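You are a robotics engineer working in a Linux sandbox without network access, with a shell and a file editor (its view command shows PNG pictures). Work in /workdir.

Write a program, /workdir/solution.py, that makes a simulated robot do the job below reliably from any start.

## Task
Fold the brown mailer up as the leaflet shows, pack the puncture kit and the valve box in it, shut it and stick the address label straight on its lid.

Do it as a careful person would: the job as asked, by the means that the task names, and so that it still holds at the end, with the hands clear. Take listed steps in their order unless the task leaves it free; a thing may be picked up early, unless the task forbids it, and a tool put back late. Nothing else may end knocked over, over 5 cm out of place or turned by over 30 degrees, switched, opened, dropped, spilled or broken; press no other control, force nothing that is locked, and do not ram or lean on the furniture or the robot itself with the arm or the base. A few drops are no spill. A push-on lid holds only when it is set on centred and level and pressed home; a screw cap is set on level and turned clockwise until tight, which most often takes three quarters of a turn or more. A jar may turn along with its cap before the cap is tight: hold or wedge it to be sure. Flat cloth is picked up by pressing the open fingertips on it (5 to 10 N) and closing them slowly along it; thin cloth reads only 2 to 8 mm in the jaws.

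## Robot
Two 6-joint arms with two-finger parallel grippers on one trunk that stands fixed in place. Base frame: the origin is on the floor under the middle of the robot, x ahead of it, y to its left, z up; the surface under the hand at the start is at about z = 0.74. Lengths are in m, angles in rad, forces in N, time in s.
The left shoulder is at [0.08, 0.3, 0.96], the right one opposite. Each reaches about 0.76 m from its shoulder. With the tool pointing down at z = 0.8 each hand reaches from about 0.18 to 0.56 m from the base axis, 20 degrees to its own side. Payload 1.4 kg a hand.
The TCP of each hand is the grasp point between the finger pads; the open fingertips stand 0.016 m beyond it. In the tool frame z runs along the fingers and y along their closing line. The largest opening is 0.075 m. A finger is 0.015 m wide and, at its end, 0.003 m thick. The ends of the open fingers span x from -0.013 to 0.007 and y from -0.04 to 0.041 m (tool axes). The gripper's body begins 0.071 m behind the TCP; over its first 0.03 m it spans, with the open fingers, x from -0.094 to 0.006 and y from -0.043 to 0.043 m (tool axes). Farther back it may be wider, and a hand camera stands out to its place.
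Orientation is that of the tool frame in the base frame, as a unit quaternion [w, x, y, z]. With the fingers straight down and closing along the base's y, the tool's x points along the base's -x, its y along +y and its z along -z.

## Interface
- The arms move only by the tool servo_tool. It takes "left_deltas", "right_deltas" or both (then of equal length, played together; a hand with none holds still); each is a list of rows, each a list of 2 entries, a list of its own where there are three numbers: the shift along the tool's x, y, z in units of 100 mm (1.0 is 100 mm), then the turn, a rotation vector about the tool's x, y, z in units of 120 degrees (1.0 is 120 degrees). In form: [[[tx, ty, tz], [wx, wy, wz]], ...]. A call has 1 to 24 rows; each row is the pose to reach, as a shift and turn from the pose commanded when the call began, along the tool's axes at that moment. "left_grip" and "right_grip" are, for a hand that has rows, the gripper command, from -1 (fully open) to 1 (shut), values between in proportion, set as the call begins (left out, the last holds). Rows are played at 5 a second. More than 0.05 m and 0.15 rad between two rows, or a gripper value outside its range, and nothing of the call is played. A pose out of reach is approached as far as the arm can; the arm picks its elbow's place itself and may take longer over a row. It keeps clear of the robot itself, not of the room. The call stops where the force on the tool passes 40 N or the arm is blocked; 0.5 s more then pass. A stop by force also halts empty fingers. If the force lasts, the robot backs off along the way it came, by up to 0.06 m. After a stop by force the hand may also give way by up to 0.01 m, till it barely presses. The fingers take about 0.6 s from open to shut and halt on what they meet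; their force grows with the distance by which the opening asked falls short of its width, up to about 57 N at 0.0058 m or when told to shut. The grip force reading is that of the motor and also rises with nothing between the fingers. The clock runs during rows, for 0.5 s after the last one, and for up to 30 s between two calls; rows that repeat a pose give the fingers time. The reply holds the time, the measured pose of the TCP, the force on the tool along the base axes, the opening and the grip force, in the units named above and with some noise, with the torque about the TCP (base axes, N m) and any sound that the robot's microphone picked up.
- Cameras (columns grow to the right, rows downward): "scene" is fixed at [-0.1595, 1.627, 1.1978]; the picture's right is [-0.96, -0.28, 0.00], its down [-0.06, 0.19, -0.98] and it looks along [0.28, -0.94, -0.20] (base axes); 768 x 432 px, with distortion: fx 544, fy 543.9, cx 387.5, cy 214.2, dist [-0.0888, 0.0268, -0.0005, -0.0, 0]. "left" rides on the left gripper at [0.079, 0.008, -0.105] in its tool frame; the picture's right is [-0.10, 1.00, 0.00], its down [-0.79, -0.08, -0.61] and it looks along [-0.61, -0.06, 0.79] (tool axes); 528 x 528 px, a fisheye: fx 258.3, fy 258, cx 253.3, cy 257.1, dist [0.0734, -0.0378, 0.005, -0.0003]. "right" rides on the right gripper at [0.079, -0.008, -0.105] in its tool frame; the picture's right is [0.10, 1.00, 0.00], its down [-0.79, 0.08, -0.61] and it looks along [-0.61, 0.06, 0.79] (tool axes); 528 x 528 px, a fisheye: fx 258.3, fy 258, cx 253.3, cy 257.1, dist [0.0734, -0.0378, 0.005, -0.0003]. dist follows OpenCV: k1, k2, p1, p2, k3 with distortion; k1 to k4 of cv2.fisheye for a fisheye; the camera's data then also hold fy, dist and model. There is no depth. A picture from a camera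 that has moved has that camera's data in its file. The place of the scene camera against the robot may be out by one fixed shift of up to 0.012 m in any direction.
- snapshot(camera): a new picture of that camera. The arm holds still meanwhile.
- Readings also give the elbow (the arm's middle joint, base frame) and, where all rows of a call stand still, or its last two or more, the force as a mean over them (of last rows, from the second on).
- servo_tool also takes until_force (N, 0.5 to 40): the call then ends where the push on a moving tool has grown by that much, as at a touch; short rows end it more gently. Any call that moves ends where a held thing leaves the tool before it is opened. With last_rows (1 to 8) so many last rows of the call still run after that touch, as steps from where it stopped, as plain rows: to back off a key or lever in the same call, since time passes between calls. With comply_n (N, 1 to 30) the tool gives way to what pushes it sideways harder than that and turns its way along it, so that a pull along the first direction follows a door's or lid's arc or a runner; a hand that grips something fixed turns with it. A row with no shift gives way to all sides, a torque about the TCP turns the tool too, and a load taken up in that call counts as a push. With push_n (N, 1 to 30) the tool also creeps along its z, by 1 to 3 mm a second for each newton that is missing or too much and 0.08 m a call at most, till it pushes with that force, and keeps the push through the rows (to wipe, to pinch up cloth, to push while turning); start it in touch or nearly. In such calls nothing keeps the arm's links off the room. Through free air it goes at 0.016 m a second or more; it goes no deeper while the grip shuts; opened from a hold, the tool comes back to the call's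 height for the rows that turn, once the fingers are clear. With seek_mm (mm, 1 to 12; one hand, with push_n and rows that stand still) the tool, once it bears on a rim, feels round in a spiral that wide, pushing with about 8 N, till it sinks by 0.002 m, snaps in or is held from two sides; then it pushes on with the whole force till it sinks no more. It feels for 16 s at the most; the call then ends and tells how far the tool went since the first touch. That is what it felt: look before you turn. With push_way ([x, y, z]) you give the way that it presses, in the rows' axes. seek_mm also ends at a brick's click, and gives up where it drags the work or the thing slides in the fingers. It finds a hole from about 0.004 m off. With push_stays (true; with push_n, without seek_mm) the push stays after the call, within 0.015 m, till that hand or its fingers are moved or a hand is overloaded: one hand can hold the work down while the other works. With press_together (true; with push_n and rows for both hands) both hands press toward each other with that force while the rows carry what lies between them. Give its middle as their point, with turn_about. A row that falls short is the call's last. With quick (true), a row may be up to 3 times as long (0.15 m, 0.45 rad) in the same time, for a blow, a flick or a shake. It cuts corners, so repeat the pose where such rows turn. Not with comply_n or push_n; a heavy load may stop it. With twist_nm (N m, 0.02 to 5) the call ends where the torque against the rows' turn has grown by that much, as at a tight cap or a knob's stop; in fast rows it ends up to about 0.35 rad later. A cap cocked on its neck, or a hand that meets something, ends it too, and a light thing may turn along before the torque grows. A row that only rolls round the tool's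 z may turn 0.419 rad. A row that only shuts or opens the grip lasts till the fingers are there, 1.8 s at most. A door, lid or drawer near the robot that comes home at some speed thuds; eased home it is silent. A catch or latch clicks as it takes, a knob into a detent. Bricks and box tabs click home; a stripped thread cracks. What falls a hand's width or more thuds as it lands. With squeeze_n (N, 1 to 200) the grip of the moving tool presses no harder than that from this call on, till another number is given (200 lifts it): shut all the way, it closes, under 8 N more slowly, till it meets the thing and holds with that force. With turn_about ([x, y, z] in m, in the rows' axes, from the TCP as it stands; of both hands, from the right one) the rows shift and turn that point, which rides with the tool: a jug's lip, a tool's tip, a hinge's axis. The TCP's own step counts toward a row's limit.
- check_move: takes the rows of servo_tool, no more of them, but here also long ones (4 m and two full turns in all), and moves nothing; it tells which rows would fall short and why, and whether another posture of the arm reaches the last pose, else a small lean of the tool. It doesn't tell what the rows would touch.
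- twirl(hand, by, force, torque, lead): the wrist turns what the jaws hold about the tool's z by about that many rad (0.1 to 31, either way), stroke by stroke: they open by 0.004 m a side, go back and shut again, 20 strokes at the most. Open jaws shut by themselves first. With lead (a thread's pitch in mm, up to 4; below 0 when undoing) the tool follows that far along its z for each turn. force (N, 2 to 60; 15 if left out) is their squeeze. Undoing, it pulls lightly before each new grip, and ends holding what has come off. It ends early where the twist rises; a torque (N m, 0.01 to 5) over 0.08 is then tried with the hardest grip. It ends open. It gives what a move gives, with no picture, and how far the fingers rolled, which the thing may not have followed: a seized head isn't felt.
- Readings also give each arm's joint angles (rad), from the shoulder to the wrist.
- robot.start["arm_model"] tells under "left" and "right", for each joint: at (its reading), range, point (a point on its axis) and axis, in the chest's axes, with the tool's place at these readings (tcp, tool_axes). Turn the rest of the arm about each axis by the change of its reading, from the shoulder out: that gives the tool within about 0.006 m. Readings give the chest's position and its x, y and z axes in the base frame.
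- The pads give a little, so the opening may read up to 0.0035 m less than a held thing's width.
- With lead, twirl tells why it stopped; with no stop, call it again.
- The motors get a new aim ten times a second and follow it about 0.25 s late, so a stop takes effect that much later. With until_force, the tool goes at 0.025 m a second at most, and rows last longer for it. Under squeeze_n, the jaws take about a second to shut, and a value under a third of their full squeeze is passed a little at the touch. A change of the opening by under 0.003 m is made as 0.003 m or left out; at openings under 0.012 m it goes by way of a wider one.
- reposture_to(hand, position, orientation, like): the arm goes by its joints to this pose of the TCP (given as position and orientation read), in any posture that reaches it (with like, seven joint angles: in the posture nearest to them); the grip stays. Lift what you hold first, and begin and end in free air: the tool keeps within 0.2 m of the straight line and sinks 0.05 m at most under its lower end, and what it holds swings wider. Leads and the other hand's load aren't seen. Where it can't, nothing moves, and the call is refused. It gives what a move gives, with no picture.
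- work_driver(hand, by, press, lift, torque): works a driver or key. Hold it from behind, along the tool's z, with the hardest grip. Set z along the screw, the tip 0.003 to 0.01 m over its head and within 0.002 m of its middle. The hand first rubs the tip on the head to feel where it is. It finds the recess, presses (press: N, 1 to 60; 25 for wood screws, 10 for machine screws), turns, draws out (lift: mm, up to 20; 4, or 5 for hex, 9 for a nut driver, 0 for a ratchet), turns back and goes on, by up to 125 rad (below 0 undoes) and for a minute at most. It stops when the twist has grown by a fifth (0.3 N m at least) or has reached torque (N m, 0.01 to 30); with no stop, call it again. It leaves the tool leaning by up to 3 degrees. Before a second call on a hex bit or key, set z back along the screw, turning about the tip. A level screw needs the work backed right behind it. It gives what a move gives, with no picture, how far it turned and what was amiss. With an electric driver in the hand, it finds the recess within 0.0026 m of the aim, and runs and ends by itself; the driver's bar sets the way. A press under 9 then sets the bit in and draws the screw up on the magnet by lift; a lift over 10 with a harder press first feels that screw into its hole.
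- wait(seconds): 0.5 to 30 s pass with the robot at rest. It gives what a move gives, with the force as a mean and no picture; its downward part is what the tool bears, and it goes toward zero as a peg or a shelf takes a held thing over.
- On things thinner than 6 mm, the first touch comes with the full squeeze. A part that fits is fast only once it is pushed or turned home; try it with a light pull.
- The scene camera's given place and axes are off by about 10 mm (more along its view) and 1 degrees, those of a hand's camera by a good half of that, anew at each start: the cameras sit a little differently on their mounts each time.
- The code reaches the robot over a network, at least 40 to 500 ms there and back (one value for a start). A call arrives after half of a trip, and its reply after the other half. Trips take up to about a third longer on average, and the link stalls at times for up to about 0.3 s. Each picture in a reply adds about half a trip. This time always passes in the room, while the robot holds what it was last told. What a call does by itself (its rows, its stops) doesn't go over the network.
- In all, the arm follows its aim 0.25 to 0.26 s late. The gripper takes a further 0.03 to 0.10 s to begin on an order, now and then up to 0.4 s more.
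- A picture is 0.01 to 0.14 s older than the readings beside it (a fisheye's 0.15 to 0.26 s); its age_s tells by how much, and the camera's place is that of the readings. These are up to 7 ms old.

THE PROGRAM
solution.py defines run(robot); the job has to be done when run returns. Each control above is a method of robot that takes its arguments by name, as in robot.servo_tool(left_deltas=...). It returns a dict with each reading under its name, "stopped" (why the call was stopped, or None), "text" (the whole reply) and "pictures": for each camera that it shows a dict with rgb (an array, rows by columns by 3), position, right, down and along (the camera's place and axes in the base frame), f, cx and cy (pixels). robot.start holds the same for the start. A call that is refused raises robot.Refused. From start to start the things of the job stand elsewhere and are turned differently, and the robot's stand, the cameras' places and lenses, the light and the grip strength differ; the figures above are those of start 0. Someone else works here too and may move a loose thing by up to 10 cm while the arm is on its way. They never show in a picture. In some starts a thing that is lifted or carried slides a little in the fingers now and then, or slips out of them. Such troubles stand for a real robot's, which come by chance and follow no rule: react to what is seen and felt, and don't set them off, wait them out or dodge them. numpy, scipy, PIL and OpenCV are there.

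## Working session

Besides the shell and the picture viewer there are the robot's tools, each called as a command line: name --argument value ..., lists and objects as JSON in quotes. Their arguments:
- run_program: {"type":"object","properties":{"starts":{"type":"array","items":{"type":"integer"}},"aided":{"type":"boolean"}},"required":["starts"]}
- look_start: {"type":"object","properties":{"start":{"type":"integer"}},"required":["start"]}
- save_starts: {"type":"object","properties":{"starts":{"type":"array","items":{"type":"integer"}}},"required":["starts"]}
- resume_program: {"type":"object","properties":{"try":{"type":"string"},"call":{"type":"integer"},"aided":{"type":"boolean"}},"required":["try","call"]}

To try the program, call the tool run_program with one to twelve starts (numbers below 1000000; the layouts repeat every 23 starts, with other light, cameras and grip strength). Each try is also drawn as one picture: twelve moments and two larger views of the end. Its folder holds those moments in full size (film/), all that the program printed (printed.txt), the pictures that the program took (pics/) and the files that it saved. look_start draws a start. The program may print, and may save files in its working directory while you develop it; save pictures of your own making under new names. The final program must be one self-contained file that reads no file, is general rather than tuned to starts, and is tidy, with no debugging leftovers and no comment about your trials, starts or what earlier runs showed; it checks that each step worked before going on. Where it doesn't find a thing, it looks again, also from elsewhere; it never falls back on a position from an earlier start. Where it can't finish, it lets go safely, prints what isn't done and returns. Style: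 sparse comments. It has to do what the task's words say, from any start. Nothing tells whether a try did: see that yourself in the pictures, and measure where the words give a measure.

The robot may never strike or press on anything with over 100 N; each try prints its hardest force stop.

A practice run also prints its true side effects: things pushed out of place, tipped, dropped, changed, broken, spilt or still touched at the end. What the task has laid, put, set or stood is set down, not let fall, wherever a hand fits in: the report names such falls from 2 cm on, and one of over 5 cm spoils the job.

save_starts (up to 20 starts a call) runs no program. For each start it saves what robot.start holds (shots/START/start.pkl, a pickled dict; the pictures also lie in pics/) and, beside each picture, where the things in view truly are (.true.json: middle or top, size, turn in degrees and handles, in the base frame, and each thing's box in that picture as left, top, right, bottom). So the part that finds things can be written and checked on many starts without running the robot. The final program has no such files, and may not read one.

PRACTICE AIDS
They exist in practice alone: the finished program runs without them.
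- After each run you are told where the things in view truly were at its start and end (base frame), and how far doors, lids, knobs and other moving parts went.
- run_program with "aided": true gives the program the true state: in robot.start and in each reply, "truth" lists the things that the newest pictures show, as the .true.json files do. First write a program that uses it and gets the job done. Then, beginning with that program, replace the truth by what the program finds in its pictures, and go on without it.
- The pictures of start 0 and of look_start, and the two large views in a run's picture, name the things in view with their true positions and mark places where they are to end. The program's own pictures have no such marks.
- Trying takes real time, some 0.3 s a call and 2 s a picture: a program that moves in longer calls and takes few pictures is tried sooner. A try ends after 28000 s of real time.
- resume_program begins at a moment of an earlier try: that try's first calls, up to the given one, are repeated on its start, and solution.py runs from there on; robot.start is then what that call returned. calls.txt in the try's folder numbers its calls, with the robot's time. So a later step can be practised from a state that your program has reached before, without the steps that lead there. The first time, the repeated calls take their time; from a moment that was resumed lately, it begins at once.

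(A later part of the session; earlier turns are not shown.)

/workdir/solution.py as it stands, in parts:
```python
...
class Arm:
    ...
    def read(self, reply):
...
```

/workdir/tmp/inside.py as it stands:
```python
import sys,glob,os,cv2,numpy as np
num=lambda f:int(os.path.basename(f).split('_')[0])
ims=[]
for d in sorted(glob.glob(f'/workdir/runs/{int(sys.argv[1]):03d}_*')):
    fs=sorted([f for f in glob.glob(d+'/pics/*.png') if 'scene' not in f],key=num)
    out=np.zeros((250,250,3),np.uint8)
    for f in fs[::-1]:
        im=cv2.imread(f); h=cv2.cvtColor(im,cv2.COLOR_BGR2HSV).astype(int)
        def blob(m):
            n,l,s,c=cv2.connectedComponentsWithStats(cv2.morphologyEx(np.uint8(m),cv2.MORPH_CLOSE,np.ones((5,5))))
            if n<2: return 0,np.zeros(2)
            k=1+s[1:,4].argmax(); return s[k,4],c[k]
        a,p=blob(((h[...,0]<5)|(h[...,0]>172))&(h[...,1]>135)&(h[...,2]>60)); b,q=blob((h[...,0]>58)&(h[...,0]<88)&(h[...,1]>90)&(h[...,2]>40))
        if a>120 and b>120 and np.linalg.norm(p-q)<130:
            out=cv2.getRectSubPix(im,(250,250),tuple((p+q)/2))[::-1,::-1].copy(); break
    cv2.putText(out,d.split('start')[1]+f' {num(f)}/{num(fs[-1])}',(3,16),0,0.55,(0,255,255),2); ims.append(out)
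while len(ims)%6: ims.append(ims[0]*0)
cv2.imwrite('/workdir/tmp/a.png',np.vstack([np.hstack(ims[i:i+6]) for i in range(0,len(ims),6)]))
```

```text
truly, at the end (base frame, m): brown mailer middle [0.367, 0.032, 0.741], turned -76.0 degrees; address label middle [0.372, 0.014, 0.796], turned -77.0 degrees; label feeder middle [0.345, -0.247, 0.777], turned -127.0 degrees; brown mailer left wall top middle [0.349, 0.11, 0.797], turned to 89.3 degrees (shut 90.0, open 0.0); brown mailer left outer wall middle [0.348, 0.113, 0.769], turned to 89.5 degrees (shut 90.0, open 0.0); brown mailer left inner wall middle [0.349, 0.106, 0.77], turned to 89.9 degrees (shut 90.0, open 0.0); brown mailer left lid wing middle [0.351, 0.099, 0.774], turned to 97.3 degrees (shut 90.0, open 0.0); brown mailer lid middle [0.368, 0.032, 0.794], turned to 91.1 degrees (shut 90.0, open 0.0); brown mailer right wall top middle [0.386, -0.046, 0.796], turned to 92.6 degrees (shut 90.0, open 0.0); brown mailer right outer wall middle [0.387, -0.049, 0.769], turned to 89.5 degrees (shut 90.0, open 0.0); brown mailer front wall middle [0.307, 0.018, 0.769], turned to 89.3 degrees (shut 90.0, open 0.0); brown mailer right inner wall middle [0.385, -0.042, 0.769], turned to 86.7 degrees (shut 90.0, open 0.0); brown mailer right lid wing middle [0.384, -0.037, 0.774], turned to 92.3 degrees (shut 90.0, open 0.0); brown mailer back wall middle [0.427, 0.046, 0.769], turned to 91.1 degrees (shut 90.0, open 0.0)
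truly, parts that move: brown mailer right front ear turns from 90 (shut) to 0 (open) degrees: -0 at the start, -7.2 to 166.9 on the way, 89.6 at the end; brown mailer left front ear turns from 90 (shut) to 0 (open) degrees: -0 at the start, -7.2 to 155.3 on the way, 89.5 at the end; brown mailer right outer wall turns from 90 (shut) to 0 (open) degrees: 0 at the start, 0 to 90.6 on the way, 89.5 at the end; brown mailer right wall top turns from 90 (shut) to 0 (open) degrees: 0 at the start, -0.2 to 97.9 on the way, 92.6 at the end; brown mailer front wall turns from 90 (shut) to 0 (open) degrees: 0 at the start, 0 to 138.1 on the way, 89.3 at the end; brown mailer right inner wall turns from 90 (shut) to 0 (open) degrees: 0 at the start, 0 to 110.5 on the way, 86.7 at the end; brown mailer left inner wall turns from 90 (shut) to 0 (open) degrees: 0 at the start, 0 to 106.7 on the way, 89.9 at the end; brown mailer left wall top turns from 90 (shut) to 0 (open) degrees: 0 at the start, 0 to 99.4 on the way, 89.3 at the end
done 32 [] [19.3  0.9  0. ]

start 124: the program ran to its end; ended at 2023 s after 835 calls; force stops 0; side effects: none; picture: runs/101_start124/film.png
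truly, at the start (base frame, m): brown mailer middle [0.564, 0.148, 0.741], turned 114.0 degrees; puncture kit middle [0.398, 0.388, 0.748], turned -67.0 degrees; brown mailer inside top [0.56, 0.147, 0.743], turned 114.0 degrees; valve box middle [0.609, 0.394, 0.748], turned 19.0 degrees; address label middle [0.525, -0.194, 0.815], turned -80.0 degrees; brown mailer tuck flap middle [0.327, 0.041, 0.741], turned to -0.0 degrees (shut 90.0, open 0.0); brown mailer right back ear middle [0.44, 0.21, 0.741], turned to 0.0 degrees (shut 90.0, open 0.0); brown mailer right lid wing middle [0.363, 0.159, 0.741], turned to 0.0 degrees (shut 90.0, open 0.0); brown mailer left lid wing middle [0.439, -0.009, 0.741], turned to 0.0 degrees (shut 90.0, open 0.0); brown mailer lid middle [0.403, 0.076, 0.741], turned to 0.0 degrees (shut 90.0, open 0.0); brown mailer right inner wall middle [0.493, 0.305, 0.741], turned to 0.0 degrees (shut 90.0, open 0.0); brown mailer right wall top middle [0.505, 0.278, 0.741], turned to 0.0 degrees (shut 90.0, open 0.0); brown mailer right outer wall middle [0.518, 0.249, 0.741], turned to 0.0 degrees (shut 90.0, open 0.0); brown mailer back wall middle [0.482, 0.112, 0.741], turned to 0.0 degrees (shut 90.0, open 0.0); brown mailer left back ear middle [0.528, 0.014, 0.741], turned to 0.0 degrees (shut 90.0, open 0.0); brown mailer right front ear middle [0.6, 0.282, 0.741], turned to -0.0 degrees (shut 90.0, open 0.0)
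truly, at the end (base frame, m): brown mailer middle [0.381, 0.039, 0.741], turned -92.0 degrees; brown mailer inside top [0.385, 0.039, 0.743], turned -92.0 degrees; address label middle [0.382, 0.023, 0.796], turned -92.0 degrees; brown mailer left wall top middle [0.383, 0.119, 0.796], turned to 90.5 degrees (shut 90.0, open 0.0); brown mailer left outer wall middle [0.384, 0.123, 0.769], turned to 89.5 degrees (shut 90.0, open 0.0); brown mailer left inner wall middle [0.383, 0.116, 0.769], turned to 88.7 degrees (shut 90.0, open 0.0); brown mailer left lid wing middle [0.383, 0.107, 0.774], turned to 100.9 degrees (shut 90.0, open 0.0); brown mailer front wall middle [0.319, 0.041, 0.769], turned to 89.7 degrees (shut 90.0, open 0.0); brown mailer lid middle [0.382, 0.039, 0.794], turned to 91.5 degrees (shut 90.0, open 0.0); brown mailer tuck flap middle [0.322, 0.041, 0.768], turned to 88.0 degrees (shut 90.0, open 0.0); brown mailer right wall top middle [0.378, -0.041, 0.797], turned to 83.9 degrees (shut 90.0, open 0.0); brown mailer right front ear middle [0.344, -0.04, 0.768], turned to 89.5 degrees (shut 90.0, open 0.0); brown mailer right outer wall middle [0.378, -0.044, 0.769], turned to 89.5 degrees (shut 90.0, open 0.0); label feeder middle [0.551, -0.19, 0.777], turned -80.0 degrees; brown mailer right inner wall middle [0.378, -0.037, 0.77], turned to 95.3 degrees (shut 90.0, open 0.0); brown mailer back wall middle [0.442, 0.037, 0.769], turned to 90.7 degrees (shut 90.0, open 0.0)
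truly, parts that move: brown mailer tuck flap turns from 90 (shut) to 0 (open) degrees: -0 at the start, -5.2 to 116.8 on the way, 88 at the end; brown mailer right back ear turns from 90 (shut) to 0 (open) degrees: 0 at the start, -32.6 to 153.6 on the way, 89.5 at the end; brown mailer right lid wing turns from 90 (shut) to 0 (open) degrees: 0 at the start, 0 to 161.9 on the way, 96 at the end; brown mailer left lid wing turns from 90 (shut) to 0 (open) degrees: 0 at the start, 0 to 170.8 on the way, 100.9 at the end; brown mailer lid turns from 90 (shut) to 0 (open) degrees: 0 at the start, -2.6 to 91.5 on the way, 91.5 at the end; brown mailer right inner wall turns from 90 (shut) to 0 (open) degrees: 0 at the start, 0 to 110.1 on the way, 95.3 at the end; brown mailer right wall top turns from 90 (shut) to 0 (open) degrees: 0 at the start, 0 to 97.9 on the way, 83.9 at the end; brown mailer right outer wall turns from 90 (shut) to 0 (open) degrees: 0 at the start, 0 to 90.5 on the way, 89.5 at the end
done 32 [] [15.3  2.5 -0. ]

start 127: the program ran to its end; ended at 2860 s after 1001 calls; force stops 1, the hardest at 40 N; side effects: none; picture: runs/101_start127/film.png
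truly, at the start (base frame, m): brown mailer middle [0.483, -0.093, 0.741], turned 126.0 degrees; puncture kit middle [0.377, 0.338, 0.748], turned -10.0 degrees; brown mailer inside top [0.479, -0.095, 0.743], turned 126.0 degrees; valve box middle [0.422, 0.185, 0.748], turned 121.0 degrees; address label middle [0.369, -0.426, 0.815], turned -92.0 degrees; brown mailer right lid wing middle [0.284, -0.124, 0.741], turned to 0.0 degrees (shut 90.0, open 0.0); brown mailer lid middle [0.34, -0.197, 0.741], turned to -0.0 degrees (shut 90.0, open 0.0); brown mailer right inner wall middle [0.381, 0.046, 0.741], turned to 0.0 degrees (shut 90.0, open 0.0); brown mailer tuck flap middle [0.272, -0.246, 0.741], turned to -0.0 degrees (shut 90.0, open 0.0); brown mailer right back ear middle [0.349, -0.058, 0.741], turned to 0.0 degrees (shut 90.0, open 0.0); brown mailer back wall middle [0.411, -0.146, 0.741], turned to -0.0 degrees (shut 90.0, open 0.0); brown mailer right wall top middle [0.399, 0.022, 0.741], turned to 0.0 degrees (shut 90.0, open 0.0); brown mailer right outer wall middle [0.417, -0.003, 0.741], turned to 0.0 degrees (shut 90.0, open 0.0); brown mailer left lid wing middle [0.393, -0.272, 0.741], turned to 0.0 degrees (shut 90.0, open 0.0); brown mailer right front ear middle [0.49, 0.045, 0.741], turned to -0.0 degrees (shut 90.0, open 0.0); brown mailer left back ear middle [0.475, -0.231, 0.741], turned to 0.0 degrees (shut 90.0, open 0.0)
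truly, at the end (base frame, m): brown mailer middle [0.372, 0.034, 0.741], turned -84.0 degrees; address label middle [0.375, 0.014, 0.796], turned -84.0 degrees; label feeder middle [0.395, -0.427, 0.777], turned -92.0 degrees; brown mailer left wall top middle [0.363, 0.114, 0.797], turned to 86.0 degrees (shut 90.0, open 0.0); brown mailer left outer wall middle [0.363, 0.117, 0.769], turned to 89.5 degrees (shut 90.0, open 0.0); brown mailer left inner wall middle [0.364, 0.11, 0.77], turned to 93.3 degrees (shut 90.0, open 0.0); brown mailer left lid wing middle [0.364, 0.103, 0.774], turned to 97.6 degrees (shut 90.0, open 0.0); brown mailer lid middle [0.372, 0.034, 0.794], turned to 91.1 degrees (shut 90.0, open 0.0); brown mailer right wall top middle [0.381, -0.046, 0.797], turned to 83.2 degrees (shut 90.0, open 0.0); brown mailer front wall middle [0.311, 0.027, 0.769], turned to 89.4 degrees (shut 90.0, open 0.0); brown mailer right outer wall middle [0.381, -0.049, 0.769], turned to 89.5 degrees (shut 90.0, open 0.0); brown mailer right inner wall middle [0.38, -0.042, 0.77], turned to 96.0 degrees (shut 90.0, open 0.0); brown mailer right lid wing middle [0.379, -0.035, 0.774], turned to 96.4 degrees (shut 90.0, open 0.0); brown mailer back wall middle [0.433, 0.041, 0.769], turned to 91.1 degrees (shut 90.0, open 0.0)
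truly, parts that move: brown mailer right lid wing turns from 90 (shut) to 0 (open) degrees: 0 at the start, 0 to 162.5 on the way, 96.4 at the end; brown mailer lid turns from 90 (shut) to 0 (open) degrees: -0 at the start, -2 to 91.5 on the way, 91.1 at the end; brown mailer right inner wall turns from 90 (shut) to 0 (open) degrees: 0 at the start, 0 to 110 on the way, 96 at the end; brown mailer tuck flap turns from 90 (shut) to 0 (open) degrees: -0 at the start, -6.5 to 133.7 on the way, 88.4 at the end; brown mailer right back ear turns from 90 (shut) to 0 (open) degrees: 0 at the start, -45 to 155.8 on the way, 89.5 at the end; brown mailer back wall turns from 90 (shut) to 0 (open) degrees: -0 at the start, -0 to 152.1 on the way, 91.1 at the end; brown mailer right wall top turns from 90 (shut) to 0 (open) degrees: 0 at the start, 0 to 98.8 on the way, 83.2 at the end; brown mailer right outer wall turns from 90 (shut) to 0 (open) degrees: 0 at the start, -0.1 to 90.5 on the way, 89.5 at the end
trying again: snag stopped in row 3 (left hand): the force on the tool passed its limit at 40 N (the readings are from after the stop); the commanded pose is now the measured one
done 37 [] [18.8  1.  -0. ]

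start 128: the program ran to its end; ended at 2163 s after 801 calls; force stops 0; side effects: none; picture: runs/101_start128/film.png
truly, at the start (base frame, m): brown mailer middle [0.39, -0.017, 0.741], turned -42.0 degrees; puncture kit middle [0.247, 0.293, 0.748], turned 168.0 degrees; brown mailer inside top [0.393, -0.014, 0.743], turned -42.0 degrees; valve box middle [0.396, 0.38, 0.748], turned 95.0 degrees; address label middle [0.316, -0.325, 0.815], turned -114.0 degrees; brown mailer left back ear middle [0.368, 0.12, 0.741], turned to 0.0 degrees (shut 90.0, open 0.0); brown mailer left lid wing middle [0.439, 0.178, 0.741], turned to 0.0 degrees (shut 90.0, open 0.0); brown mailer left front ear middle [0.252, -0.011, 0.741], turned to -0.0 degrees (shut 90.0, open 0.0); brown mailer left inner wall middle [0.261, 0.097, 0.741], turned to 0.0 degrees (shut 90.0, open 0.0); brown mailer front wall middle [0.331, -0.083, 0.741], turned to 0.0 degrees (shut 90.0, open 0.0); brown mailer left wall top middle [0.284, 0.077, 0.741], turned to 0.0 degrees (shut 90.0, open 0.0); brown mailer left outer wall middle [0.307, 0.057, 0.741], turned to 0.0 degrees (shut 90.0, open 0.0); brown mailer lid middle [0.507, 0.115, 0.741], turned to -0.0 degrees (shut 90.0, open 0.0); brown mailer right front ear middle [0.412, -0.154, 0.741], turned to -0.0 degrees (shut 90.0, open 0.0); brown mailer back wall middle [0.449, 0.05, 0.741], turned to -0.0 degrees (shut 90.0, open 0.0); brown mailer tuck flap middle [0.563, 0.178, 0.741], turned to -0.0 degrees (shut 90.0, open 0.0)
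truly, at the end (base frame, m): address label middle [0.387, 0.02, 0.796], turned -75.0 degrees; label feeder middle [0.34, -0.335, 0.777], turned -114.0 degrees; brown mailer left wall top middle [0.362, 0.114, 0.797], turned to 85.3 degrees (shut 90.0, open 0.0); brown mailer left outer wall middle [0.361, 0.117, 0.769], turned to 89.5 degrees (shut 90.0, open 0.0); brown mailer left inner wall middle [0.363, 0.111, 0.77], turned to 94.0 degrees (shut 90.0, open 0.0); brown mailer left lid wing middle [0.364, 0.103, 0.774], turned to 100.0 degrees (shut 90.0, open 0.0); brown mailer lid middle [0.383, 0.037, 0.794], turned to 91.1 degrees (shut 90.0, open 0.0); brown mailer right wall top middle [0.403, -0.041, 0.796], turned to 92.5 degrees (shut 90.0, open 0.0); brown mailer front wall middle [0.322, 0.021, 0.769], turned to 89.4 degrees (shut 90.0, open 0.0); brown mailer back wall middle [0.441, 0.052, 0.769], turned to 91.1 degrees (shut 90.0, open 0.0); brown mailer right outer wall middle [0.403, -0.044, 0.769], turned to 89.5 degrees (shut 90.0, open 0.0); brown mailer right inner wall middle [0.402, -0.037, 0.769], turned to 86.8 degrees (shut 90.0, open 0.0); brown mailer right lid wing middle [0.4, -0.032, 0.774], turned to 92.8 degrees (shut 90.0, open 0.0); mailer leaflet middle [0.696, -0.33, 0.873], turned -106.0 degrees
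truly, parts that move: brown mailer left back ear turns from 90 (shut) to 0 (open) degrees: 0 at the start, -30.8 to 157.7 on the way, 89.5 at the end; brown mailer left lid wing turns from 90 (shut) to 0 (open) degrees: 0 at the start, 0 to 167.3 on the way, 100 at the end; brown mailer left front ear turns from 90 (shut) to 0 (open) degrees: -0 at the start, -3.5 to 152 on the way, 89.5 at the end; brown mailer left inner wall turns from 90 (shut) to 0 (open) degrees: 0 at the start, 0 to 106.7 on the way, 94 at the end; brown mailer front wall turns from 90 (shut) to 0 (open) degrees: 0 at the start, 0 to 136.2 on the way, 89.4 at the end; brown mailer left wall top turns from 90 (shut) to 0 (open) degrees: 0 at the start, 0 to 99.2 on the way, 85.3 at the end; brown mailer left outer wall turns from 90 (shut) to 0 (open) degrees: 0 at the start, 0 to 90.5 on the way, 89.5 at the end; brown mailer lid turns from 90 (shut) to 0 (open) degrees: -0 at the start, -2.8 to 91.5 on the way, 91.1 at the end
trying again: moved puncture kit
done 29 [] [17.3  0.3 -0. ]

start 130: the program ran to its end; ended at 2777 s after 1126 calls; force stops 1, the hardest at 40 N; side effects: none; picture: runs/101_start130/film.png
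truly, at the start (base frame, m): brown mailer middle [0.442, 0.046, 0.741], turned -153.0 degrees; puncture kit middle [0.387, 0.246, 0.748], turned -8.0 degrees; brown mailer inside top [0.443, 0.043, 0.743], turned -153.0 degrees; valve box middle [0.506, 0.301, 0.748], turned 96.0 degrees; address label middle [0.325, -0.212, 0.815], turned -91.0 degrees; brown mailer right inner wall middle [0.288, -0.032, 0.741], turned to 0.0 degrees (shut 90.0, open 0.0); brown mailer right wall top middle [0.315, -0.018, 0.741], turned to 0.0 degrees (shut 90.0, open 0.0); brown mailer right outer wall middle [0.343, -0.004, 0.741], turned to 0.0 degrees (shut 90.0, open 0.0); brown mailer right back ear middle [0.386, -0.08, 0.741], turned to 0.0 degrees (shut 90.0, open 0.0); label feeder middle [0.351, -0.212, 0.777], turned -91.0 degrees; brown mailer right front ear middle [0.306, 0.076, 0.741], turned to -0.0 degrees (shut 90.0, open 0.0); brown mailer right lid wing middle [0.44, -0.154, 0.741], turned to 0.0 degrees (shut 90.0, open 0.0); brown mailer front wall middle [0.401, 0.125, 0.741], turned to 0.0 degrees (shut 90.0, open 0.0); brown mailer back wall middle [0.482, -0.033, 0.741], turned to -0.0 degrees (shut 90.0, open 0.0); brown mailer left front ear middle [0.497, 0.173, 0.741], turned to -0.0 degrees (shut 90.0, open 0.0); brown mailer lid middle [0.522, -0.111, 0.741], turned to -0.0 degrees (shut 90.0, open 0.0)
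truly, at the end (base frame, m): brown mailer middle [0.4, 0.03, 0.741], turned -117.0 degrees; brown mailer inside top [0.404, 0.028, 0.743], turned -117.0 degrees; address label middle [0.395, 0.016, 0.796], turned -117.0 degrees; label feeder middle [0.351, -0.212, 0.777], turned -91.0 degrees; brown mailer left front ear middle [0.406, 0.117, 0.768], turned to 89.5 degrees (shut 90.0, open 0.0); brown mailer left wall top middle [0.437, 0.102, 0.797], turned to 87.6 degrees (shut 90.0, open 0.0); brown mailer right wall top middle [0.364, -0.042, 0.797], turned to 82.7 degrees (shut 90.0, open 0.0); brown mailer left outer wall middle [0.438, 0.105, 0.769], turned to 89.5 degrees (shut 90.0, open 0.0); brown mailer left inner wall middle [0.435, 0.098, 0.77], turned to 91.6 degrees (shut 90.0, open 0.0); brown mailer front wall middle [0.345, 0.058, 0.769], turned to 89.4 degrees (shut 90.0, open 0.0); brown mailer left lid wing middle [0.431, 0.091, 0.774], turned to 99.3 degrees (shut 90.0, open 0.0); brown mailer tuck flap middle [0.348, 0.056, 0.768], turned to 88.0 degrees (shut 90.0, open 0.0); brown mailer right outer wall middle [0.363, -0.045, 0.769], turned to 89.5 degrees (shut 90.0, open 0.0); brown mailer right inner wall middle [0.366, -0.038, 0.77], turned to 96.5 degrees (shut 90.0, open 0.0); brown mailer right front ear middle [0.334, -0.026, 0.768], turned to 89.5 degrees (shut 90.0, open 0.0); brown mailer lid middle [0.401, 0.03, 0.794], turned to 91.5 degrees (shut 90.0, open 0.0)
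truly, parts that move: brown mailer right inner wall turns from 90 (shut) to 0 (open) degrees: 0 at the start, -0.1 to 110.6 on the way, 96.5 at the end; brown mailer right wall top turns from 90 (shut) to 0 (open) degrees: 0 at the start, 0 to 97.9 on the way, 82.7 at the end; brown mailer right outer wall turns from 90 (shut) to 0 (open) degrees: 0 at the start, -0.1 to 90.5 on the way, 89.5 at the end; brown mailer right back ear turns from 90 (shut) to 0 (open) degrees: 0 at the start, -58.6 to 155.1 on the way, 89.5 at the end; brown mailer right front ear turns from 90 (shut) to 0 (open) degrees: -0 at the start, -6.6 to 156.3 on the way, 89.5 at the end; brown mailer right lid wing turns from 90 (shut) to 0 (open) degrees: 0 at the start, 0 to 158.3 on the way, 94.1 at the end; brown mailer front wall turns from 90 (shut) to 0 (open) degrees: 0 at the start, 0 to 137.8 on the way, 89.4 at the end; brown mailer back wall turns from 90 (shut) to 0 (open) degrees: -0 at the start, -0 to 156.2 on the way, 90.7 at the end
trying again: snag stopped in row 4 (right hand): the force on the tool passed its limit at 40 N (the readings are from after the stop); the commanded pose is now the measured one
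trying again: snag the side won't roll
trying again: snag the side won't roll
trying again: snag the side won't roll
trying again: snag the right hand can't reach [0.5 0.1 1. ]
trying again: snag the side won't roll
done 43 [] [15.   1.9 -0. ]

start 131: the program ran to its end; ended at 1937 s after 779 calls; force stops 0; side effects: none; picture: runs/101_start131/film.png
truly, at the start (base frame, m): brown mailer middle [0.462, -0.029, 0.741], turned -147.0 degrees; puncture kit middle [0.288, 0.214, 0.748], turned -99.0 degrees; brown mailer inside top [0.464, -0.032, 0.743], turned -147.0 degrees; valve box middle [0.39, 0.232, 0.748], turned 23.0 degrees; address label middle [0.511, -0.396, 0.815], turned -62.0 degrees; brown mailer right inner wall middle [0.318, -0.123, 0.741], turned to 0.0 degrees (shut 90.0, open 0.0); brown mailer right back ear middle [0.421, -0.161, 0.741], turned to 0.0 degrees (shut 90.0, open 0.0); brown mailer right wall top middle [0.344, -0.107, 0.741], turned to 0.0 degrees (shut 90.0, open 0.0); brown mailer right outer wall middle [0.369, -0.09, 0.741], turned to 0.0 degrees (shut 90.0, open 0.0); brown mailer right lid wing middle [0.483, -0.228, 0.741], turned to 0.0 degrees (shut 90.0, open 0.0); brown mailer front wall middle [0.414, 0.045, 0.741], turned to 0.0 degrees (shut 90.0, open 0.0); brown mailer left front ear middle [0.504, 0.103, 0.741], turned to -0.0 degrees (shut 90.0, open 0.0); brown mailer right front ear middle [0.324, -0.014, 0.741], turned to -0.0 degrees (shut 90.0, open 0.0); brown mailer back wall middle [0.511, -0.103, 0.741], turned to -0.0 degrees (shut 90.0, open 0.0); brown mailer lid middle [0.559, -0.176, 0.741], turned to -0.0 degrees (shut 90.0, open 0.0); label feeder middle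 [0.534, -0.384, 0.777], turned -62.0 degrees
truly, at the end (base frame, m): brown mailer middle [0.401, -0.14, 0.741], turned -37.0 degrees; address label middle [0.418, -0.147, 0.796], turned -37.0 degrees; brown mailer front wall middle [0.364, -0.189, 0.769], turned to 89.4 degrees (shut 90.0, open 0.0); brown mailer lid middle [0.401, -0.14, 0.794], turned to 91.1 degrees (shut 90.0, open 0.0); brown mailer right wall top middle [0.465, -0.188, 0.797], turned to 84.4 degrees (shut 90.0, open 0.0); brown mailer left wall top middle [0.336, -0.092, 0.797], turned to 88.6 degrees (shut 90.0, open 0.0); brown mailer right inner wall middle [0.462, -0.186, 0.77], turned to 94.8 degrees (shut 90.0, open 0.0); brown mailer right outer wall middle [0.468, -0.19, 0.769], turned to 89.5 degrees (shut 90.0, open 0.0); brown mailer left lid wing middle [0.345, -0.099, 0.774], turned to 96.5 degrees (shut 90.0, open 0.0); brown mailer left inner wall middle [0.339, -0.094, 0.77], turned to 90.6 degrees (shut 90.0, open 0.0); brown mailer left outer wall middle [0.334, -0.09, 0.769], turned to 89.5 degrees (shut 90.0, open 0.0); label feeder middle [0.534, -0.384, 0.777], turned -62.0 degrees; brown mailer left back ear middle [0.357, -0.065, 0.767], turned to 89.5 degrees (shut 90.0, open 0.0); brown mailer back wall middle [0.437, -0.091, 0.769], turned to 91.1 degrees (shut 90.0, open 0.0)
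truly, parts that move: brown mailer right inner wall turns from 90 (shut) to 0 (open) degrees: 0 at the start, 0 to 107.8 on the way, 94.8 at the end; brown mailer right back ear turns from 90 (shut) to 0 (open) degrees: 0 at the start, -53.6 to 153 on the way, 89.5 at the end; brown mailer right wall top turns from 90 (shut) to 0 (open) degrees: 0 at the start, 0 to 99.4 on the way, 84.4 at the end; brown mailer right outer wall turns from 90 (shut) to 0 (open) degrees: 0 at the start, 0 to 90.5 on the way, 89.5 at the end; brown mailer right lid wing turns from 90 (shut) to 0 (open) degrees: 0 at the start, 0 to 164.1 on the way, 97.7 at the end; brown mailer front wall turns from 90 (shut) to 0 (open) degrees: 0 at the start, 0 to 136 on the way, 89.4 at the end; brown mailer left front ear turns from 90 (shut) to 0 (open) degrees: -0 at the start, -3.2 to 152.6 on the way, 89.5 at the end; brown mailer right front ear turns from 90 (shut) to 0 (open) degrees: -0 at the start, -3.2 to 156.9 on the way, 89.5 at the end
done 29 [] [17.4  4.7 -0. ]

start 139: the program ran to its end; ended at 2312 s after 873 calls; force stops 0; side effects: none; picture: runs/101_start139/film.png
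truly, at the start (base frame, m): brown mailer middle [0.332, -0.006, 0.741], turned -65.0 degrees; puncture kit middle [0.219, 0.388, 0.748], turned 50.0 degrees; brown mailer inside top [0.336, -0.005, 0.743], turned -65.0 degrees; valve box middle [0.376, 0.34, 0.748], turned 1.0 degrees; address label middle [0.356, -0.282, 0.815], turned -78.0 degrees; brown mailer right outer wall middle [0.38, -0.107, 0.741], turned to 0.0 degrees (shut 90.0, open 0.0); brown mailer right front ear middle [0.299, -0.141, 0.741], turned to -0.0 degrees (shut 90.0, open 0.0); brown mailer right wall top middle [0.393, -0.135, 0.741], turned to 0.0 degrees (shut 90.0, open 0.0); brown mailer front wall middle [0.252, -0.044, 0.741], turned to 0.0 degrees (shut 90.0, open 0.0); brown mailer right inner wall middle [0.406, -0.162, 0.741], turned to 0.0 degrees (shut 90.0, open 0.0); brown mailer right back ear middle [0.458, -0.066, 0.741], turned to 0.0 degrees (shut 90.0, open 0.0); brown mailer back wall middle [0.413, 0.032, 0.741], turned to -0.0 degrees (shut 90.0, open 0.0); label feeder middle [0.381, -0.276, 0.777], turned -78.0 degrees; brown mailer left inner wall middle [0.259, 0.149, 0.741], turned to 0.0 degrees (shut 90.0, open 0.0); brown mailer left wall top middle [0.272, 0.122, 0.741], turned to 0.0 degrees (shut 90.0, open 0.0); brown mailer left front ear middle [0.207, 0.053, 0.741], turned to -0.0 degrees (shut 90.0, open 0.0)
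truly, at the end (base frame, m): brown mailer middle [0.385, 0.023, 0.741], turned -97.0 degrees; brown mailer inside top [0.389, 0.023, 0.743], turned -97.0 degrees; address label middle [0.385, 0.009, 0.796], turned -98.0 degrees; label feeder middle [0.381, -0.276, 0.777], turned -78.0 degrees; brown mailer left wall top middle [0.395, 0.103, 0.797], turned to 90.0 degrees (shut 90.0, open 0.0); brown mailer left outer wall middle [0.395, 0.106, 0.769], turned to 89.5 degrees (shut 90.0, open 0.0); brown mailer left inner wall middle [0.394, 0.099, 0.769], turned to 89.2 degrees (shut 90.0, open 0.0); brown mailer left lid wing middle [0.393, 0.092, 0.774], turned to 99.2 degrees (shut 90.0, open 0.0); brown mailer right wall top middle [0.374, -0.056, 0.796], turned to 92.5 degrees (shut 90.0, open 0.0); brown mailer right outer wall middle [0.374, -0.059, 0.769], turned to 89.5 degrees (shut 90.0, open 0.0); brown mailer right inner wall middle [0.375, -0.052, 0.769], turned to 86.8 degrees (shut 90.0, open 0.0); brown mailer right lid wing middle [0.375, -0.046, 0.774], turned to 95.9 degrees (shut 90.0, open 0.0); brown mailer front wall middle [0.323, 0.031, 0.769], turned to 89.4 degrees (shut 90.0, open 0.0); brown mailer lid middle [0.385, 0.023, 0.794], turned to 91.2 degrees (shut 90.0, open 0.0); brown mailer back wall middle [0.445, 0.016, 0.769], turned to 91.0 degrees (shut 90.0, open 0.0)
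truly, parts that move: brown mailer right outer wall turns from 90 (shut) to 0 (open) degrees: 0 at the start, 0 to 90.5 on the way, 89.5 at the end; brown mailer right front ear turns from 90 (shut) to 0 (open) degrees: -0 at the start, -9.3 to 153.8 on the way, 89.5 at the end; brown mailer right wall top turns from 90 (shut) to 0 (open) degrees: 0 at the start, -0.8 to 99.3 on the way, 92.5 at the end; brown mailer front wall turns from 90 (shut) to 0 (open) degrees: 0 at the start, 0 to 139.1 on the way, 89.4 at the end; brown mailer right inner wall turns from 90 (shut) to 0 (open) degrees: 0 at the start, -0.5 to 110.2 on the way, 86.8 at the end; brown mailer right back ear turns from 90 (shut) to 0 (open) degrees: 0 at the start, -63.3 to 155.7 on the way, 89.5 at the end; brown mailer back wall turns from 90 (shut) to 0 (open) degrees: -0 at the start, -0 to 157.6 on the way, 91 at the end; brown mailer left inner wall turns from 90 (shut) to 0 (open) degrees: 0 at the start, 0 to 108.3 on the way, 89.2 at the end
trying again: moved puncture kit
done 33 [] [13.2  3.2 -0. ]
```

```bash
cd /workdir/dev && cat final.sh && ./final.sh && cp ../solution.py ../tmp/final_102.py && wc ../solution.py && grep -n "DEV\|pickle\|open(\|truth" ../solution.py | head; python3 -c "import ast;ast.parse(open('/workdir/solution.py').read())"
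```

```text
#!/bin/bash
cd /workdir/dev
cat p[1-9]_*.py final_main.py | grep -v '# DEV$' > ../solution.py
python3 - <<'PY'
import ast,builtins,collections
src=open('/workdir/solution.py').read(); t=ast.parse(src)
loads=collections.Counter(); defs=set(); attrs_set=set()
for n in ast.walk(t):
    if isinstance(n,ast.Name):
        if isinstance(n.ctx,ast.Load): loads[n.id]+=1
        else: defs.add(n.id)
    elif isinstance(n,ast.Attribute):
        if isinstance(n.ctx,ast.Load): loads[n.attr]+=1
        else: attrs_set.add(n.attr)
    elif isinstance(n,(ast.FunctionDef,ast.ClassDef)): defs.add(n.name)
    elif isinstance(n,ast.alias): defs.add((n.asname or n.name))
    elif isinstance(n,ast.arg): defs.add(n.arg)
    elif isinstance(n,ast.ExceptHandler) and n.name: defs.add(n.name)
print('unused',sorted(d for d in defs|attrs_set if not loads[d] and not d.startswith('_')))
print('undefined',sorted({n.id for n in ast.walk(t) if isinstance(n,ast.Name) and isinstance(n.ctx,ast.Load)}-defs-set(dir(builtins))))
for f in ast.walk(t):
    if isinstance(f,ast.FunctionDef):
        st={n.id for n in ast.walk(f) if isinstance(n,ast.Name) and isinstance(n.ctx,ast.Store)}
        ld={n.id for n in ast.walk(f) if isinstance(n,ast.Name) and isinstance(n.ctx,ast.Load)}
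        if st-ld-{'_'}: print('  unused local',f.name,st-ld-{'_'})
print(len(src.splitlines()),'lines, longest',max(map(len,src.splitlines())))
PY
unused []
undefined []
2916 lines, longest 159
  2916  18303 147448 ../solution.py
```

```bash
cd /workdir && ls runs | tail -14; python3 tmp/inside.py 101; for d in runs/101_*; do echo $d; grep -i "slip\|facing" $d/log.txt 2>/dev/null | tail -3 | cut -c1-160; done
```

```text
099_start97
100_start105
101_start118
101_start119
101_start120
101_start121
101_start122
101_start123
101_start124
101_start127
101_start128
101_start130
101_start131
101_start139
runs/101_start118
  slip 0.24 0.024 [-10.    1.8   0.1] -0.03804288409286477
  slip 1.00 0.266 [ 4.5 -0.2 -0. ] 5.326443268513969
  slip 1.00 0.266 [ 4.5 -0.2 -0. ] 5.321734011776703
runs/101_start119
  slip 0.97 0.243 [ 4.6 -1.   1.4] 0.2822130503524833
  slip 0.97 0.244 [ 4.6 -1.   1.4] 0.2890591568859456
  slip 0.97 0.243 [ 4.6 -1.   1.4] 0.2709081365272854
runs/101_start120
  slip 1.00 0.281 [6.3 6.9 0.6] 3.552975690455361
  slip 1.00 0.281 [6.3 6.9 0.6] 3.5443235333911556
  slip 1.00 0.281 [6.3 6.9 0.6] 3.5286683812547412
runs/101_start121
  slip 1.00 0.257 [4.2 0.5 1.3] -0.3957272960072011
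  slip 1.00 0.257 [4.2 0.5 1.3] -0.3879032160471843
  slip 1.00 0.257 [4.2 0.5 1.3] -0.406376409492425
runs/101_start122
  slip 1.00 0.254 [ 7.2  4.8 -0.4] 3.0261272697017887
  slip 1.00 0.254 [ 7.2  4.8 -0.3] 3.012229307714174
  slip 1.00 0.254 [ 7.2  4.8 -0.3] 2.9961827777736962
runs/101_start123
  slip 1.00 0.275 [-1.2 -1.  -0.1] 1.414377299338969
  slip 1.00 0.275 [-1.2 -1.  -0.1] 1.4020739633340955
  slip 1.00 0.275 [-1.2 -1.  -0.1] 1.3881348964769464
runs/101_start124
  slip 0.85 0.187 [4.6 3.3 0.1] -1.3243202767350064
  slip 0.85 0.187 [4.6 3.3 0.1] -1.3138150144368268
  slip 0.87 0.191 [4.6 3.3 0.1] -1.3482272066221974
runs/101_start127
  slip 1.00 0.266 [-2.8  3.3  1.8] 1.603813766249718
  slip 1.00 0.266 [-2.8  3.3  1.8] 1.5872053065576046
  slip 1.00 0.266 [-2.7  3.3  1.8] 1.5685520580500678
runs/101_start128
  slip 1.00 0.270 [-0.6  2.5  0.7] 0.9288984169843881
  slip 1.00 0.270 [-0.6  2.5  0.7] 0.9199498523874821
  slip 1.00 0.270 [-0.5  2.5  0.7] 0.9066175800570895
runs/101_start130
  slip 1.00 0.260 [1.8 0.7 0.1] 0.5867007518991985
  slip 1.00 0.260 [1.8 0.7 0.1] 0.6050319888277883
  slip 1.00 0.260 [1.8 0.7 0.1] 0.5779246009590217
runs/101_start131
  slip 1.00 0.274 [0.1 3.9 0.5] 5.208905861450239
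  slip 1.00 0.274 [0.1 3.9 0.5] 5.209769341914679
  slip 1.00 0.274 [0.1 3.9 0.5] 5.20339199620739
runs/101_start139
  slip 1.00 0.231 [ 3.4 -4.2  1.2] 0.18750106681404022
  slip 1.00 0.230 [ 3.4 -4.2  1.2] 0.19614032178620375
  slip 1.00 0.231 [ 3.4 -4.2  1.2] 0.17739764411397682
```

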